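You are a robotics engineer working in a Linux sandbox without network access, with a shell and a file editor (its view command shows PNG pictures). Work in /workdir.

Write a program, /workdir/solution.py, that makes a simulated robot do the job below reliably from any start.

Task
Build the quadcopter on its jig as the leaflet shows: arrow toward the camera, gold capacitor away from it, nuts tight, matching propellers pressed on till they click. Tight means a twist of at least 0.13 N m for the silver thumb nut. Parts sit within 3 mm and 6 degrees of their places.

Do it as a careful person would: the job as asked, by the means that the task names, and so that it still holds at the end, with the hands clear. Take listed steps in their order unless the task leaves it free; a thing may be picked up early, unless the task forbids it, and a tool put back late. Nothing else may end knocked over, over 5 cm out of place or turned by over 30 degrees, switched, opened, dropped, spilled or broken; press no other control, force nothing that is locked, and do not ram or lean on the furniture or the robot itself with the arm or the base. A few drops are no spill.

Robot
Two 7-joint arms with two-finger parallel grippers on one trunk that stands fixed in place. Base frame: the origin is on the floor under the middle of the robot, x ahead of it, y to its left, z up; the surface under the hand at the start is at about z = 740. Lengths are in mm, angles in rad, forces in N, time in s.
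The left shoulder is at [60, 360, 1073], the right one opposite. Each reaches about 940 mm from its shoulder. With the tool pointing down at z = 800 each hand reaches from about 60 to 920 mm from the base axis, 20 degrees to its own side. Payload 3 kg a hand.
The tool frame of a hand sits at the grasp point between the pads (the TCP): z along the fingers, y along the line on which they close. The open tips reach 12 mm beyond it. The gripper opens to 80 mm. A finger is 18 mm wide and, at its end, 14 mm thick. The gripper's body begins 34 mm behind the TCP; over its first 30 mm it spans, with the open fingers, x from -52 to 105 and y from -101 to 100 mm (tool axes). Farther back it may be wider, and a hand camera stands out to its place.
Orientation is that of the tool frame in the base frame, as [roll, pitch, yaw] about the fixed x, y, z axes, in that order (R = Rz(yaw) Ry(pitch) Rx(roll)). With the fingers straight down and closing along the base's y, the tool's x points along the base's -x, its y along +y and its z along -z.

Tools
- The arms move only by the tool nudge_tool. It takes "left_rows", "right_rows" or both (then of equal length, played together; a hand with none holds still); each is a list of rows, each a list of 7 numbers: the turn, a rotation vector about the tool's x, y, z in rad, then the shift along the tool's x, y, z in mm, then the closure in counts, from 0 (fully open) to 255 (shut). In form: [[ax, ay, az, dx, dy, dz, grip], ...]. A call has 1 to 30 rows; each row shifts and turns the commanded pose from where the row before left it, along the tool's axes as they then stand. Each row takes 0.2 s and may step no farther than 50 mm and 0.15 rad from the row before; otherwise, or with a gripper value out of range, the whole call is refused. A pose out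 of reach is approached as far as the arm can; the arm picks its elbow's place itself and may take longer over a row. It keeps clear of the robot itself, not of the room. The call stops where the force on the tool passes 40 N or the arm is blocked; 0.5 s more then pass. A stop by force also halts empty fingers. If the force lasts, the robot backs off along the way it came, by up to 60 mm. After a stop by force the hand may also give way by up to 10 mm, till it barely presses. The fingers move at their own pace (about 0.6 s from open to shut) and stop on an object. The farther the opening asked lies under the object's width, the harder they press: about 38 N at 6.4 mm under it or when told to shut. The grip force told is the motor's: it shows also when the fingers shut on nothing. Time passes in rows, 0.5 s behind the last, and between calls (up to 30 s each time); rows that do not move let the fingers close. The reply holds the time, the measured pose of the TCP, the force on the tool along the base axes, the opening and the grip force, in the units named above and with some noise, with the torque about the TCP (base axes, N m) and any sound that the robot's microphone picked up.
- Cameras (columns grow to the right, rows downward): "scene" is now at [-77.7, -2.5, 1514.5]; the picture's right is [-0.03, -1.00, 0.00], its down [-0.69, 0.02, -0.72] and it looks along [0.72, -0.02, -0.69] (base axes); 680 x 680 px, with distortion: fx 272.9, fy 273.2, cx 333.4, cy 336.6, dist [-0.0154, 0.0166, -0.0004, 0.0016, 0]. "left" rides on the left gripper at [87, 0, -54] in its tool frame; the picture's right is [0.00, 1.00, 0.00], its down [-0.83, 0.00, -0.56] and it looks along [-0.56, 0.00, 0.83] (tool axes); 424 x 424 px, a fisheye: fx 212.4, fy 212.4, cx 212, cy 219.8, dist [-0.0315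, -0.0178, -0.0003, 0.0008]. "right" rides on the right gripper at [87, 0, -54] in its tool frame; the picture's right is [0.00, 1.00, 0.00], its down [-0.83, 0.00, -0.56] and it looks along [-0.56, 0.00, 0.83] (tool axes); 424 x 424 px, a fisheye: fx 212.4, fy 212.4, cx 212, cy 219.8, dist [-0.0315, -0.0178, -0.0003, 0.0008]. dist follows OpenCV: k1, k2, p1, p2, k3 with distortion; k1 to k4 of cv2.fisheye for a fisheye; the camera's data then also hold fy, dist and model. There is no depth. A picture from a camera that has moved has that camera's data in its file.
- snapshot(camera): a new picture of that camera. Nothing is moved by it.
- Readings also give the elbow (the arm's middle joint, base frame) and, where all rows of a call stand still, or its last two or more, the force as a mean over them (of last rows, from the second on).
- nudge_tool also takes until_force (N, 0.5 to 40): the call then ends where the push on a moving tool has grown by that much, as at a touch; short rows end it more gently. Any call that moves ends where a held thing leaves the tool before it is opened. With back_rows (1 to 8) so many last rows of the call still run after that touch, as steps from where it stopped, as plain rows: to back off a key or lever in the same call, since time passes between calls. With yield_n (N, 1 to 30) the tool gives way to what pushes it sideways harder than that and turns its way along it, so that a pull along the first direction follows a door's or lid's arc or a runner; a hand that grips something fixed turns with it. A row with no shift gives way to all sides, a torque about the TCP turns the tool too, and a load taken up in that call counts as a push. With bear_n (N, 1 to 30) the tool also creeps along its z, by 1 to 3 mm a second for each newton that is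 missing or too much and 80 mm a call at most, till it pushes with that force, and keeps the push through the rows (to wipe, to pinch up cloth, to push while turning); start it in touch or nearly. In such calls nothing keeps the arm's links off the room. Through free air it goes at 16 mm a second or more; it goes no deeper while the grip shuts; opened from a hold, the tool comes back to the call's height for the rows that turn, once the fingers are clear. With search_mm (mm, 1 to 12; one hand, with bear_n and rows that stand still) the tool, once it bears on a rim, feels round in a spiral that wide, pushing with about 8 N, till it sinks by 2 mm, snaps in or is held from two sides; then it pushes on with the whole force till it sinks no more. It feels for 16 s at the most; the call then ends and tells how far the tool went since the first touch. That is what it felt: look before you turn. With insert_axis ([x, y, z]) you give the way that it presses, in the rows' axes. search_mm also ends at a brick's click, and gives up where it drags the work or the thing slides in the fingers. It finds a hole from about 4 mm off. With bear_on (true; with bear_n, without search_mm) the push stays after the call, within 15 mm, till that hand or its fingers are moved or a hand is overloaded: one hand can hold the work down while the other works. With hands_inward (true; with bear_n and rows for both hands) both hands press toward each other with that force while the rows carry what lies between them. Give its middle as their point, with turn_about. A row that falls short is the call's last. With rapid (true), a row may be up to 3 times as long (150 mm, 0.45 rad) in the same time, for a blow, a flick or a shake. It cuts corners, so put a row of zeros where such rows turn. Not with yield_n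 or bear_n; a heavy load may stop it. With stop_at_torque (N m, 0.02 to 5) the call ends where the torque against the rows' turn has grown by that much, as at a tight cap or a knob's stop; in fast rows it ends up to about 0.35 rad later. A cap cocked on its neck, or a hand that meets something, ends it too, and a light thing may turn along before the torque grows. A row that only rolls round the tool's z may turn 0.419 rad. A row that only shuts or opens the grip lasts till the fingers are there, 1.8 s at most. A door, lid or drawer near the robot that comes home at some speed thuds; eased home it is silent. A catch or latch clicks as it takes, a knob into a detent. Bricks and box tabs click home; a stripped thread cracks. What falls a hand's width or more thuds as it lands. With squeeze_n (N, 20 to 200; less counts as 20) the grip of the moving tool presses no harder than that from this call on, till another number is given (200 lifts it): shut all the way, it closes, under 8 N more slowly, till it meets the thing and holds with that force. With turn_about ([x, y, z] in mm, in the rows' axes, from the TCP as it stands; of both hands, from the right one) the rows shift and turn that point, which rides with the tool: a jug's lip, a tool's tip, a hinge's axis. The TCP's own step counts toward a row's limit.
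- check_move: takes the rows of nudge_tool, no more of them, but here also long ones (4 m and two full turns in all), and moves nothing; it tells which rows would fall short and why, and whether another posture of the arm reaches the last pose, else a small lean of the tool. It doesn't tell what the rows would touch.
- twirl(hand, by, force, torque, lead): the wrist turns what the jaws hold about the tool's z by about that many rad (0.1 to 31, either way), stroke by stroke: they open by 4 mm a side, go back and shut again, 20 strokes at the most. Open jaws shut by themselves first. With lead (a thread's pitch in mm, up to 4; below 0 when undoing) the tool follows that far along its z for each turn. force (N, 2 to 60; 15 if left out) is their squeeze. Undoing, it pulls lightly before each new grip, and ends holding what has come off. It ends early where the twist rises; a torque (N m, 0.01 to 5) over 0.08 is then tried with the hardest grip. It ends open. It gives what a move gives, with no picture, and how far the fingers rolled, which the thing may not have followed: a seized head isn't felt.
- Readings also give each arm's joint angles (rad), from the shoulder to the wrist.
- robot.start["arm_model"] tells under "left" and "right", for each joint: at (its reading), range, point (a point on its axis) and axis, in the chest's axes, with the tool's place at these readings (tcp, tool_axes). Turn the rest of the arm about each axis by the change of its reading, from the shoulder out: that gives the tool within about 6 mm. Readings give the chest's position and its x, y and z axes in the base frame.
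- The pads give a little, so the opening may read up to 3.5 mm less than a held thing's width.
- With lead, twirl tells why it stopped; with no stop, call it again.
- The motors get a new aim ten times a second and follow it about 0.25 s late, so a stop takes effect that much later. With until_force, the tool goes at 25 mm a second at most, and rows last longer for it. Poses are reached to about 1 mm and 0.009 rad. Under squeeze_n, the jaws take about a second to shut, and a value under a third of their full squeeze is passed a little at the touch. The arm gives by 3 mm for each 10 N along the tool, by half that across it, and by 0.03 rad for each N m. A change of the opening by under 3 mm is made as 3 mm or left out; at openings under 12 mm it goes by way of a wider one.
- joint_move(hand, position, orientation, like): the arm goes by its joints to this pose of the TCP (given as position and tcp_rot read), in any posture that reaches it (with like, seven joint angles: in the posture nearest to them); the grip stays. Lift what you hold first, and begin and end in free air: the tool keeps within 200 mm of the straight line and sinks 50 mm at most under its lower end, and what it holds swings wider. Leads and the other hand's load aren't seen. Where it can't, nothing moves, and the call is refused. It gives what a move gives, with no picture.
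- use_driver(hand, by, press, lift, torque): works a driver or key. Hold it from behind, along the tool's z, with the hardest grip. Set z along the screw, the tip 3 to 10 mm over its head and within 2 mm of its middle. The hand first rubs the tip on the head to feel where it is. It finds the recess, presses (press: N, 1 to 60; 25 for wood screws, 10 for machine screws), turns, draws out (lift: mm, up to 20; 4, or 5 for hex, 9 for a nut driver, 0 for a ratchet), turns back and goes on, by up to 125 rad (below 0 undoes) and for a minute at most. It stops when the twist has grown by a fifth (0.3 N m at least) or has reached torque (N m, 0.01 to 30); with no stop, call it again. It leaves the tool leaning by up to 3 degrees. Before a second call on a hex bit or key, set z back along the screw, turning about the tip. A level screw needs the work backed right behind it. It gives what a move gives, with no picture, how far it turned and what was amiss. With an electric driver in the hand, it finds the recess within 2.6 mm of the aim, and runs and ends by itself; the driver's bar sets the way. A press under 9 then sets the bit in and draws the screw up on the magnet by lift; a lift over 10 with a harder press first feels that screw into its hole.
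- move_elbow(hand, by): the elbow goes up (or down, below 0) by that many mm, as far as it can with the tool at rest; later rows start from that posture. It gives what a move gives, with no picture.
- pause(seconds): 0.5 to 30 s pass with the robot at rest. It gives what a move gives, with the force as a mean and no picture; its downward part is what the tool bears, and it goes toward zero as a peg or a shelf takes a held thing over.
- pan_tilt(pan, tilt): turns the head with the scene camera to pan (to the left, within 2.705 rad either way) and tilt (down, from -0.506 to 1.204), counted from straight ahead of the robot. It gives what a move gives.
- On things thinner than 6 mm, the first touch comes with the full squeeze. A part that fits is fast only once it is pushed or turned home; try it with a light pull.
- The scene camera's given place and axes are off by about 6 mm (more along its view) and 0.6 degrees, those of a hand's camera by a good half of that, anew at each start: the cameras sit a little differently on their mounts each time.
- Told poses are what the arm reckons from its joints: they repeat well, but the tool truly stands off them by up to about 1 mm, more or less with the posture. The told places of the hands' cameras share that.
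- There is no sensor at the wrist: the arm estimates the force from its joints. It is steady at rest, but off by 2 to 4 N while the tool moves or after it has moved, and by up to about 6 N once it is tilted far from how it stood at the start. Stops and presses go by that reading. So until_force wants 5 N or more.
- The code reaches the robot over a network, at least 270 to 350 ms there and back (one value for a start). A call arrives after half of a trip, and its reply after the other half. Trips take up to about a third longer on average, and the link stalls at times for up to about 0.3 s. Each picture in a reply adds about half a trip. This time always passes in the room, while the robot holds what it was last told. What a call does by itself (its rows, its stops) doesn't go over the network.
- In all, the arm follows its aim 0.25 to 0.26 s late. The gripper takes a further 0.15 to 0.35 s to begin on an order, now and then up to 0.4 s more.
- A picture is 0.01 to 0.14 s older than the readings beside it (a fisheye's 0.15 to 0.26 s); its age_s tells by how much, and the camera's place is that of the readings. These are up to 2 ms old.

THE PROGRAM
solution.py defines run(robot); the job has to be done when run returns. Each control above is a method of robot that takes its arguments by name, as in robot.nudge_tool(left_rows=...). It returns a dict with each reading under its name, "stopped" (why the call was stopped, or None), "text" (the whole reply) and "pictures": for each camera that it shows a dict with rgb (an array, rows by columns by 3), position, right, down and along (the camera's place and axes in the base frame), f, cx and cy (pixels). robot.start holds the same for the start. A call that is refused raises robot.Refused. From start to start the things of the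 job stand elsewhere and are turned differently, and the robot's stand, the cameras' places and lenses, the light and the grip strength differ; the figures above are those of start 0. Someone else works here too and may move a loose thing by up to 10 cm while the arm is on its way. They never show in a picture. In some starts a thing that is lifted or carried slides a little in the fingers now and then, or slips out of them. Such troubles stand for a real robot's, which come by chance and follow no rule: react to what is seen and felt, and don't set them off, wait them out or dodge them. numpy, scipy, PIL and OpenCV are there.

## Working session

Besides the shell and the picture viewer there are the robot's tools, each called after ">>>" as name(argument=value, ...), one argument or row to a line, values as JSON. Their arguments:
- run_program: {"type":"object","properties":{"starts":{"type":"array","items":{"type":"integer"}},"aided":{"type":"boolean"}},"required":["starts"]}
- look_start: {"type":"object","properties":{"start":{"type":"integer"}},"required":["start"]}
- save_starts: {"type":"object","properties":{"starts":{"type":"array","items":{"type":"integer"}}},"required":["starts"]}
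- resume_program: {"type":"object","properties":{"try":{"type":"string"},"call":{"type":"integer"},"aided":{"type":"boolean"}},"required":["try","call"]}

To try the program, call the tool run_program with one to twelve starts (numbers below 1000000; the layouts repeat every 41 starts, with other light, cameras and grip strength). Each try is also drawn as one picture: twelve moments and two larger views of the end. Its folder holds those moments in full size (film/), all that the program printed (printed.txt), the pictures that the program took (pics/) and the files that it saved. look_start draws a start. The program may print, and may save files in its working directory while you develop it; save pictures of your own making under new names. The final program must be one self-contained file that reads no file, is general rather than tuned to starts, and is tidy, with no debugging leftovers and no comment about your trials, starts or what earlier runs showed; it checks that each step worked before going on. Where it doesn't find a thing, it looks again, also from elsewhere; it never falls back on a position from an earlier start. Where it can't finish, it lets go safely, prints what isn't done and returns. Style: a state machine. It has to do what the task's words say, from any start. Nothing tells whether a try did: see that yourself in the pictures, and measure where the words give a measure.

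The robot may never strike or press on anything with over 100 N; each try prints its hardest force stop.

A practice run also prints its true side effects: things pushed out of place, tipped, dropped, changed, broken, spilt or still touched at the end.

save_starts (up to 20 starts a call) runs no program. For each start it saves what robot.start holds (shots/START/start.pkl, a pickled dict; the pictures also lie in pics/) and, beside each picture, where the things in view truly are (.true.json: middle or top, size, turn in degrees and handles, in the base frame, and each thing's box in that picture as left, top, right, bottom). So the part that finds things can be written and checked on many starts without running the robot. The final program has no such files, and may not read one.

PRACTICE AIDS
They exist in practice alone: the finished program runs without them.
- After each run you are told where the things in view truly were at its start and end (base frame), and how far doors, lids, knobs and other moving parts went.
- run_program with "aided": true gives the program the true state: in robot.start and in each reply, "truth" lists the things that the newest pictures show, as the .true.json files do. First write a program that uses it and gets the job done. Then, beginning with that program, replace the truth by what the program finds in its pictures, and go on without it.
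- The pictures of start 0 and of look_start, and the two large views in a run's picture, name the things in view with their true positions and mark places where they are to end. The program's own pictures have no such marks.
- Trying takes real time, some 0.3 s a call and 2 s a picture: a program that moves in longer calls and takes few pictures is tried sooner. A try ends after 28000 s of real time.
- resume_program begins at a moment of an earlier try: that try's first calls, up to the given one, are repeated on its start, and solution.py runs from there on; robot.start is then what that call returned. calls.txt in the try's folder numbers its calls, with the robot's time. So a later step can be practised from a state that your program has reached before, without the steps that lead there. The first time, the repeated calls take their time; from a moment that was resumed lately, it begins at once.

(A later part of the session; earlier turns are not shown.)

>>> run_program(
  starts=[12,13,15,16,20,21,24,27],
)

```text
start 12: the program ran to its end; ended at 2302 s after 865 calls; force stops 0; side effects: none; picture: runs/041_start12/film.png
truly, at the start (base frame, mm): orange motor arm middle [679.0, 459.0, 778.0], turned 1.0 degrees; green motor arm middle [680.0, 399.0, 778.0], turned 1.0 degrees; orange motor arm middle [682.0, 279.0, 778.0], turned 1.0 degrees; green motor arm middle [681.0, 339.0, 778.0], turned 1.0 degrees; speed controller middle [773.0, -283.0, 763.0], turned -82.0 degrees; flight controller middle [858.0, -271.0, 763.0], turned -82.0 degrees; top plate middle [836.0, -400.0, 765.0], turned -82.0 degrees; red sleeve middle [688.0, -279.0, 763.0], turned -82.0 degrees; red sleeve middle [696.0, -339.0, 763.0], turned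 -82.0 degrees; red sleeve middle [704.0, -398.0, 763.0], turned -82.0 degrees; red sleeve middle [712.0, -458.0, 763.0], turned -82.0 degrees; small orange propeller middle [884.0, 340.0, 750.0], turned 14.0 degrees; small green propeller middle [833.0, 444.0, 750.0], turned 13.0 degrees; small orange propeller middle [882.0, 166.0, 750.0], turned -8.0 degrees; small green propeller middle [846.0, 259.0, 750.0], turned -32.0 degrees; silver thumb nut middle [623.0, -288.0, 755.0], turned -172.0 degrees
truly, at the end (base frame, mm): orange motor arm middle [696.0, 54.0, 780.0], turned 134.0 degrees; green motor arm middle [696.0, -55.0, 780.0], turned -135.0 degrees; orange motor arm middle [803.0, -54.0, 780.0], turned -45.0 degrees; green motor arm middle [803.0, 53.0, 780.0], turned 46.0 degrees; speed controller middle [754.0, -1.0, 774.0], turned -91.0 degrees; flight controller middle [750.0, -1.0, 783.0], turned -91.0 degrees; top plate middle [750.0, -1.0, 806.0], turned -90.0 degrees; red sleeve middle [781.0, -33.0, 784.0], turned -102.0 degrees; red sleeve middle [718.0, -33.0, 784.0], turned -37.0 degrees; red sleeve middle [718.0, 32.0, 784.0], turned -82.0 degrees; small orange propeller middle [662.0, 89.0, 797.0], turned -46.0 degrees; small green propeller middle [837.0, 89.0, 797.0], turned 47.0 degrees; small orange propeller middle [838.0, -88.0, 797.0], turned -45.0 degrees; small green propeller middle [662.0, -89.0, 797.0], turned 45.0 degrees; silver thumb nut middle [782.0, 31.0, 809.0], turned 173.0 degrees; silver thumb nut middle [782.0, -33.0, 809.0], turned 140.0 degrees
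The quadcopter is built.

start 13: the program ran to its end; ended at 1826 s after 636 calls; force stops 0; side effects: none; picture: runs/041_start13/film.png
truly, at the start (base frame, mm): orange motor arm middle [654.0, 392.0, 778.0], turned -2.0 degrees; green motor arm middle [652.0, 332.0, 778.0], turned -2.0 degrees; orange motor arm middle [649.0, 212.0, 778.0], turned -2.0 degrees; green motor arm middle [651.0, 272.0, 778.0], turned -2.0 degrees; speed controller middle [795.0, -207.0, 763.0], turned -98.0 degrees; flight controller middle [880.0, -218.0, 763.0], turned -98.0 degrees; top plate middle [824.0, -337.0, 765.0], turned -98.0 degrees; red sleeve middle [713.0, -181.0, 763.0], turned -98.0 degrees; red sleeve middle [706.0, -240.0, 763.0], turned -98.0 degrees; red sleeve middle [698.0, -300.0, 763.0], turned -98.0 degrees; red sleeve middle [690.0, -359.0, 763.0], turned -98.0 degrees; small orange propeller middle [900.0, 349.0, 750.0], turned -19.0 degrees; small green propeller middle [883.0, 437.0, 750.0], turned 3.0 degrees; small orange propeller middle [908.0, 261.0, 750.0], turned -2.0 degrees; small green propeller middle [722.0, 107.0, 750.0], turned -24.0 degrees; silver thumb nut middle [649.0, -172.0, 755.0], turned 172.0 degrees
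truly, at the end (base frame, mm): orange motor arm middle [696.0, 54.0, 780.0], turned 135.0 degrees; green motor arm middle [696.0, -54.0, 780.0], turned -135.0 degrees; orange motor arm middle [804.0, -53.0, 780.0], turned -44.0 degrees; green motor arm middle [803.0, 54.0, 780.0], turned 45.0 degrees; speed controller middle [753.0, 0.0, 774.0], turned -90.0 degrees; flight controller middle [749.0, 0.0, 783.0], turned -90.0 degrees; top plate middle [750.0, 0.0, 806.0], turned -90.0 degrees; red sleeve middle [781.0, -32.0, 784.0], turned -118.0 degrees; red sleeve middle [718.0, -32.0, 784.0], turned -84.0 degrees; red sleeve middle [718.0, 32.0, 784.0], turned -113.0 degrees; small orange propeller middle [662.0, 89.0, 797.0], turned -46.0 degrees; small green propeller middle [837.0, 89.0, 797.0], turned 46.0 degrees; small orange propeller middle [839.0, -86.0, 797.0], turned 135.0 degrees; small green propeller middle [662.0, -89.0, 797.0], turned 45.0 degrees; silver thumb nut middle [782.0, 32.0, 809.0], turned 172.0 degrees; silver thumb nut middle [782.0, -32.0, 809.0], turned 115.0 degrees
The quadcopter is built.

start 15: the program ran to its end; ended at 2903 s after 1102 calls; force stops 0; side effects: none; picture: runs/041_start15/film.png
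truly, at the start (base frame, mm): orange motor arm middle [648.0, 321.0, 778.0], turned -2.0 degrees; green motor arm middle [646.0, 261.0, 778.0], turned -2.0 degrees; orange motor arm middle [642.0, 141.0, 778.0], turned -2.0 degrees; green motor arm middle [644.0, 201.0, 778.0], turned -2.0 degrees; speed controller middle [745.0, -198.0, 763.0], turned -76.0 degrees; flight controller middle [829.0, -177.0, 763.0], turned -76.0 degrees; top plate middle [819.0, -308.0, 765.0], turned -76.0 degrees; red sleeve middle [660.0, -203.0, 763.0], turned -76.0 degrees; red sleeve middle [674.0, -261.0, 763.0], turned -76.0 degrees; red sleeve middle [688.0, -320.0, 763.0], turned -76.0 degrees; red sleeve middle [703.0, -378.0, 763.0], turned -76.0 degrees; small orange propeller middle [797.0, 328.0, 750.0], turned -7.0 degrees; small green propeller middle [722.0, 460.0, 750.0], turned -29.0 degrees; small orange propeller middle [917.0, 167.0, 750.0], turned 12.0 degrees; small green propeller middle [830.0, 261.0, 750.0], turned -24.0 degrees; silver thumb nut middle [597.0, -218.0, 755.0], turned -166.0 degrees
truly, at the end (base frame, mm): orange motor arm middle [696.0, 53.0, 780.0], turned 136.0 degrees; green motor arm middle [696.0, -54.0, 780.0], turned -135.0 degrees; orange motor arm middle [803.0, -54.0, 780.0], turned -45.0 degrees; green motor arm middle [803.0, 54.0, 780.0], turned 45.0 degrees; speed controller middle [754.0, -1.0, 774.0], turned -90.0 degrees; flight controller middle [750.0, -1.0, 783.0], turned -90.0 degrees; top plate middle [750.0, 0.0, 806.0], turned -90.0 degrees; red sleeve middle [782.0, -32.0, 784.0], turned -100.0 degrees; red sleeve middle [717.0, -32.0, 784.0], turned -54.0 degrees; red sleeve middle [718.0, 32.0, 784.0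], turned -85.0 degrees; small orange propeller middle [661.0, 87.0, 797.0], turned -44.0 degrees; small green propeller middle [838.0, 88.0, 797.0], turned 46.0 degrees; small orange propeller middle [838.0, -89.0, 797.0], turned 134.0 degrees; small green propeller middle [662.0, -89.0, 797.0], turned 45.0 degrees; silver thumb nut middle [782.0, 32.0, 809.0], turned 176.0 degrees; silver thumb nut middle [782.0, -32.0, 809.0], turned 160.0 degrees
The quadcopter is built.

start 16: the program ran to its end; ended at 2068 s after 715 calls; force stops 0; side effects: none; picture: runs/041_start16/film.png
truly, at the start (base frame, mm): orange motor arm middle [662.0, 428.0, 778.0], turned -3.0 degrees; green motor arm middle [659.0, 368.0, 778.0], turned -3.0 degrees; orange motor arm middle [654.0, 248.0, 778.0], turned -3.0 degrees; green motor arm middle [656.0, 308.0, 778.0], turned -3.0 degrees; speed controller middle [745.0, -264.0, 763.0], turned -90.0 degrees; flight controller middle [831.0, -264.0, 763.0], turned -90.0 degrees; top plate middle [792.0, -389.0, 765.0], turned -90.0 degrees; red sleeve middle [661.0, -249.0, 763.0], turned -90.0 degrees; red sleeve middle [661.0, -309.0, 763.0], turned -90.0 degrees; red sleeve middle [661.0, -369.0, 763.0], turned -90.0 degrees; red sleeve middle [662.0, -429.0, 763.0], turned -90.0 degrees; small orange propeller middle [813.0, 350.0, 750.0], turned 13.0 degrees; small green propeller middle [834.0, 449.0, 750.0], turned 21.0 degrees; small orange propeller middle [937.0, 273.0, 750.0], turned -2.0 degrees; small green propeller middle [815.0, 173.0, 750.0], turned 19.0 degrees; silver thumb nut middle [596.0, -250.0, 755.0], turned -180.0 degrees
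truly, at the end (base frame, mm): orange motor arm middle [696.0, 53.0, 780.0], turned 135.0 degrees; green motor arm middle [695.0, -54.0, 780.0], turned -136.0 degrees; orange motor arm middle [804.0, -54.0, 780.0], turned -44.0 degrees; green motor arm middle [804.0, 53.0, 780.0], turned 45.0 degrees; speed controller middle [754.0, -1.0, 774.0], turned -90.0 degrees; flight controller middle [750.0, -1.0, 783.0], turned -90.0 degrees; top plate middle [750.0, 0.0, 806.0], turned -90.0 degrees; red sleeve middle [781.0, -32.0, 784.0], turned -111.0 degrees; red sleeve middle [717.0, -33.0, 784.0], turned -75.0 degrees; red sleeve middle [718.0, 32.0, 784.0], turned -98.0 degrees; small orange propeller middle [661.0, 88.0, 797.0], turned -45.0 degrees; small green propeller middle [839.0, 87.0, 797.0], turned 46.0 degrees; small orange propeller middle [839.0, -88.0, 797.0], turned -42.0 degrees; small green propeller middle [660.0, -88.0, 797.0], turned 43.0 degrees; silver thumb nut middle [782.0, 31.0, 809.0], turned 153.0 degrees; silver thumb nut middle [782.0, -33.0, 809.0], turned 132.0 degrees
near right nut: the part isn't where it was seen
The quadcopter is built.

start 20: the program ran to its end; ended at 1932 s after 681 calls; force stops 0; side effects: none; picture: runs/041_start20/film.png
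truly, at the start (base frame, mm): orange motor arm middle [679.0, 454.0, 778.0], turned -4.0 degrees; green motor arm middle [675.0, 394.0, 778.0], turned -4.0 degrees; orange motor arm middle [667.0, 275.0, 778.0], turned -4.0 degrees; green motor arm middle [671.0, 334.0, 778.0], turned -4.0 degrees; speed controller middle [791.0, -254.0, 763.0], turned -95.0 degrees; flight controller middle [877.0, -261.0, 763.0], turned -95.0 degrees; top plate middle [827.0, -383.0, 765.0], turned -95.0 degrees; red sleeve middle [709.0, -233.0, 763.0], turned -95.0 degrees; red sleeve middle [704.0, -293.0, 763.0], turned -95.0 degrees; red sleeve middle [699.0, -352.0, 763.0], turned -95.0 degrees; red sleeve middle [695.0, -412.0, 763.0], turned -95.0 degrees; small orange propeller middle [868.0, 352.0, 750.0], turned 20.0 degrees; small green propeller middle [837.0, 438.0, 750.0], turned 18.0 degrees; small orange propeller middle [866.0, 154.0, 750.0], turned 25.0 degrees; small green propeller middle [836.0, 239.0, 750.0], turned -22.0 degrees; silver thumb nut middle [644.0, -228.0, 755.0], turned 175.0 degrees
truly, at the end (base frame, mm): orange motor arm middle [697.0, 54.0, 780.0], turned 134.0 degrees; green motor arm middle [696.0, -54.0, 780.0], turned -135.0 degrees; orange motor arm middle [803.0, -53.0, 780.0], turned -44.0 degrees; green motor arm middle [803.0, 54.0, 780.0], turned 46.0 degrees; speed controller middle [754.0, 0.0, 774.0], turned -90.0 degrees; flight controller middle [750.0, 0.0, 783.0], turned -90.0 degrees; top plate middle [750.0, 0.0, 806.0], turned -90.0 degrees; red sleeve middle [781.0, -32.0, 784.0], turned -117.0 degrees; red sleeve middle [717.0, -33.0, 784.0], turned -76.0 degrees; red sleeve middle [718.0, 32.0, 784.0],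 turned -98.0 degrees; small orange propeller middle [663.0, 89.0, 797.0], turned -46.0 degrees; small green propeller middle [837.0, 89.0, 797.0], turned 46.0 degrees; small orange propeller middle [839.0, -88.0, 797.0], turned 134.0 degrees; small green propeller middle [661.0, -89.0, 797.0], turned 44.0 degrees; silver thumb nut middle [782.0, 32.0, 809.0], turned 157.0 degrees; silver thumb nut middle [782.0, -32.0, 809.0], turned 141.0 degrees
The quadcopter is built.

start 21: the program ran to its end; ended at 2341 s after 964 calls; force stops 0; side effects: none; picture: runs/041_start21/film.png
truly, at the start (base frame, mm): orange motor arm middle [680.0, 352.0, 778.0], turned -1.0 degrees; green motor arm middle [679.0, 292.0, 778.0], turned -1.0 degrees; orange motor arm middle [677.0, 172.0, 778.0], turned -1.0 degrees; green motor arm middle [678.0, 232.0, 778.0], turned -1.0 degrees; speed controller middle [793.0, -215.0, 763.0], turned -82.0 degrees; flight controller middle [879.0, -203.0, 763.0], turned -82.0 degrees; top plate middle [856.0, -332.0, 765.0], turned -82.0 degrees; red sleeve middle [708.0, -211.0, 763.0], turned -82.0 degrees; red sleeve middle [716.0, -270.0, 763.0], turned -82.0 degrees; red sleeve middle [724.0, -330.0, 763.0], turned -82.0 degrees; red sleeve middle [732.0, -389.0, 763.0], turned -82.0 degrees; small orange propeller middle [911.0, 365.0, 750.0], turned -2.0 degrees; small green propeller middle [852.0, 438.0, 750.0], turned 30.0 degrees; small orange propeller middle [910.0, 295.0, 750.0], turned -9.0 degrees; small green propeller middle [889.0, 131.0, 750.0], turned -31.0 degrees; silver thumb nut middle [644.0, -219.0, 755.0], turned -172.0 degrees
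truly, at the end (base frame, mm): orange motor arm middle [698.0, 54.0, 780.0], turned 134.0 degrees; green motor arm middle [695.0, -53.0, 780.0], turned -136.0 degrees; orange motor arm middle [803.0, -54.0, 780.0], turned -45.0 degrees; green motor arm middle [804.0, 53.0, 780.0], turned 45.0 degrees; speed controller middle [754.0, 0.0, 774.0], turned -90.0 degrees; flight controller middle [750.0, 0.0, 783.0], turned -90.0 degrees; top plate middle [750.0, 0.0, 806.0], turned -91.0 degrees; red sleeve middle [717.0, -32.0, 784.0], turned -71.0 degrees; red sleeve middle [719.0, 32.0, 784.0], turned -92.0 degrees; small orange propeller middle [911.0, 365.0, 750.0], turned -2.0 degrees; small green propeller middle [852.0, 438.0, 750.0], turned 30.0 degrees; small orange propeller middle [838.0, -89.0, 797.0], turned 134.0 degrees; small green propeller middle [644.0, -12.0, 750.0], turned -21.0 degrees; silver thumb nut middle [782.0, 31.0, 809.0], turned 159.0 degrees; silver thumb nut middle [782.0, -33.0, 809.0], turned 139.0 degrees; silver thumb nut middle [718.0, -32.0, 809.0], turned 171.0 degrees
far left nut: the fingers didn't get round the part as they should
far left nut: the part isn't where it was seen
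near right propeller: the hand didn't get over the seat
near right propeller: the part isn't where it was seen
near right propeller: the part isn't where it was seen
near right propeller: the part isn't where it was seen
near right propeller: the fingers didn't get round the part as they should
near right propeller: the part isn't where it was seen
near right propeller: the fingers didn't get round the part as they should
near right propeller: the part isn't where it was seen
near right propeller: the part isn't where it was seen
Not done: near right propeller, near left propeller, far left propeller

start 24: the program ran to its end; ended at 2036 s after 702 calls; force stops 0; side effects: none; picture: runs/041_start24/film.png
truly, at the start (base frame, mm): orange motor arm middle [651.0, 442.0, 778.0], turned -4.0 degrees; green motor arm middle [647.0, 382.0, 778.0], turned -4.0 degrees; orange motor arm middle [640.0, 263.0, 778.0], turned -4.0 degrees; green motor arm middle [643.0, 322.0, 778.0], turned -4.0 degrees; speed controller middle [821.0, -253.0, 763.0], turned -88.0 degrees; flight controller middle [907.0, -250.0, 763.0], turned -88.0 degrees; top plate middle [871.0, -377.0, 765.0], turned -88.0 degrees; red sleeve middle [736.0, -241.0, 763.0], turned -88.0 degrees; red sleeve middle [738.0, -301.0, 763.0], turned -88.0 degrees; red sleeve middle [740.0, -361.0, 763.0], turned -88.0 degrees; red sleeve middle [742.0, -421.0, 763.0], turned -88.0 degrees; small orange propeller middle [802.0, 366.0, 750.0], turned -1.0 degrees; small green propeller middle [807.0, 457.0, 750.0], turned -30.0 degrees; small orange propeller middle [812.0, 294.0, 750.0], turned -26.0 degrees; small green propeller middle [851.0, 121.0, 750.0], turned -40.0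 degrees; silver thumb nut middle [671.0, -243.0, 755.0], turned -178.0 degrees
truly, at the end (base frame, mm): orange motor arm middle [696.0, 54.0, 780.0], turned 135.0 degrees; green motor arm middle [695.0, -53.0, 780.0], turned -136.0 degrees; orange motor arm middle [804.0, -53.0, 780.0], turned -44.0 degrees; green motor arm middle [804.0, 54.0, 780.0], turned 45.0 degrees; speed controller middle [754.0, 0.0, 774.0], turned -90.0 degrees; flight controller middle [750.0, 0.0, 783.0], turned -90.0 degrees; top plate middle [749.0, 0.0, 806.0], turned -90.0 degrees; red sleeve middle [781.0, -32.0, 784.0], turned -113.0 degrees; red sleeve middle [717.0, -32.0, 784.0], turned -70.0 degrees; red sleeve middle [718.0, 32.0, 784.0], turned -104.0 degrees; small orange propeller middle [662.0, 88.0, 797.0], turned -44.0 degrees; small green propeller middle [838.0, 88.0, 797.0], turned 46.0 degrees; small orange propeller middle [839.0, -87.0, 797.0], turned -45.0 degrees; small green propeller middle [660.0, -88.0, 797.0], turned 45.0 degrees; silver thumb nut middle [782.0, 32.0, 809.0], turned 161.0 degrees; silver thumb nut middle [782.0, -32.0, 809.0], turned 143.0 degrees
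far right motor arm: the part isn't where it was seen
The quadcopter is built.

start 27: the program ran to its end; ended at 2135 s after 765 calls; force stops 0; side effects: none; picture: runs/041_start27/film.png
truly, at the start (base frame, mm): orange motor arm middle [679.0, 390.0, 778.0], turned -5.0 degrees; green motor arm middle [674.0, 330.0, 778.0], turned -5.0 degrees; orange motor arm middle [664.0, 211.0, 778.0], turned -5.0 degrees; green motor arm middle [669.0, 270.0, 778.0], turned -5.0 degrees; speed controller middle [794.0, -197.0, 763.0], turned -91.0 degrees; flight controller middle [880.0, -199.0, 763.0], turned -91.0 degrees; top plate middle [838.0, -323.0, 765.0], turned -91.0 degrees; red sleeve middle [710.0, -181.0, 763.0], turned -91.0 degrees; red sleeve middle [709.0, -241.0, 763.0], turned -91.0 degrees; red sleeve middle [708.0, -301.0, 763.0], turned -91.0 degrees; red sleeve middle [707.0, -361.0, 763.0], turned -91.0 degrees; small orange propeller middle [853.0, 353.0, 750.0], turned -16.0 degrees; small green propeller middle [726.0, 463.0, 750.0], turned -5.0 degrees; small orange propeller middle [851.0, 260.0, 750.0], turned 2.0 degrees; small green propeller middle [845.0, 196.0, 750.0], turned 7.0 degrees; silver thumb nut middle [645.0, -180.0, 755.0], turned 179.0 degrees
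truly, at the end (base frame, mm): orange motor arm middle [696.0, 53.0, 780.0], turned 135.0 degrees; green motor arm middle [696.0, -54.0, 780.0], turned -135.0 degrees; orange motor arm middle [804.0, -54.0, 780.0], turned -44.0 degrees; green motor arm middle [803.0, 53.0, 780.0], turned 45.0 degrees; speed controller middle [753.0, 0.0, 774.0], turned -90.0 degrees; flight controller middle [749.0, 0.0, 783.0], turned -90.0 degrees; top plate middle [749.0, 0.0, 806.0], turned -90.0 degrees; red sleeve middle [782.0, -33.0, 784.0], turned -125.0 degrees; red sleeve middle [718.0, -33.0, 784.0], turned -90.0 degrees; red sleeve middle [718.0, 32.0, 784.0], turned -72.0 degrees; small orange propeller middle [662.0, 88.0, 797.0], turned -45.0 degrees; small green propeller middle [837.0, 88.0, 797.0], turned 47.0 degrees; small orange propeller middle [839.0, -88.0, 797.0], turned 135.0 degrees; small green propeller middle [661.0, -89.0, 797.0], turned 45.0 degrees; silver thumb nut middle [782.0, 31.0, 809.0], turned 167.0 degrees; silver thumb nut middle [782.0, -33.0, 809.0], turned 146.0 degrees
far right motor arm: the part slipped out of the fingers
The quadcopter is built.
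```

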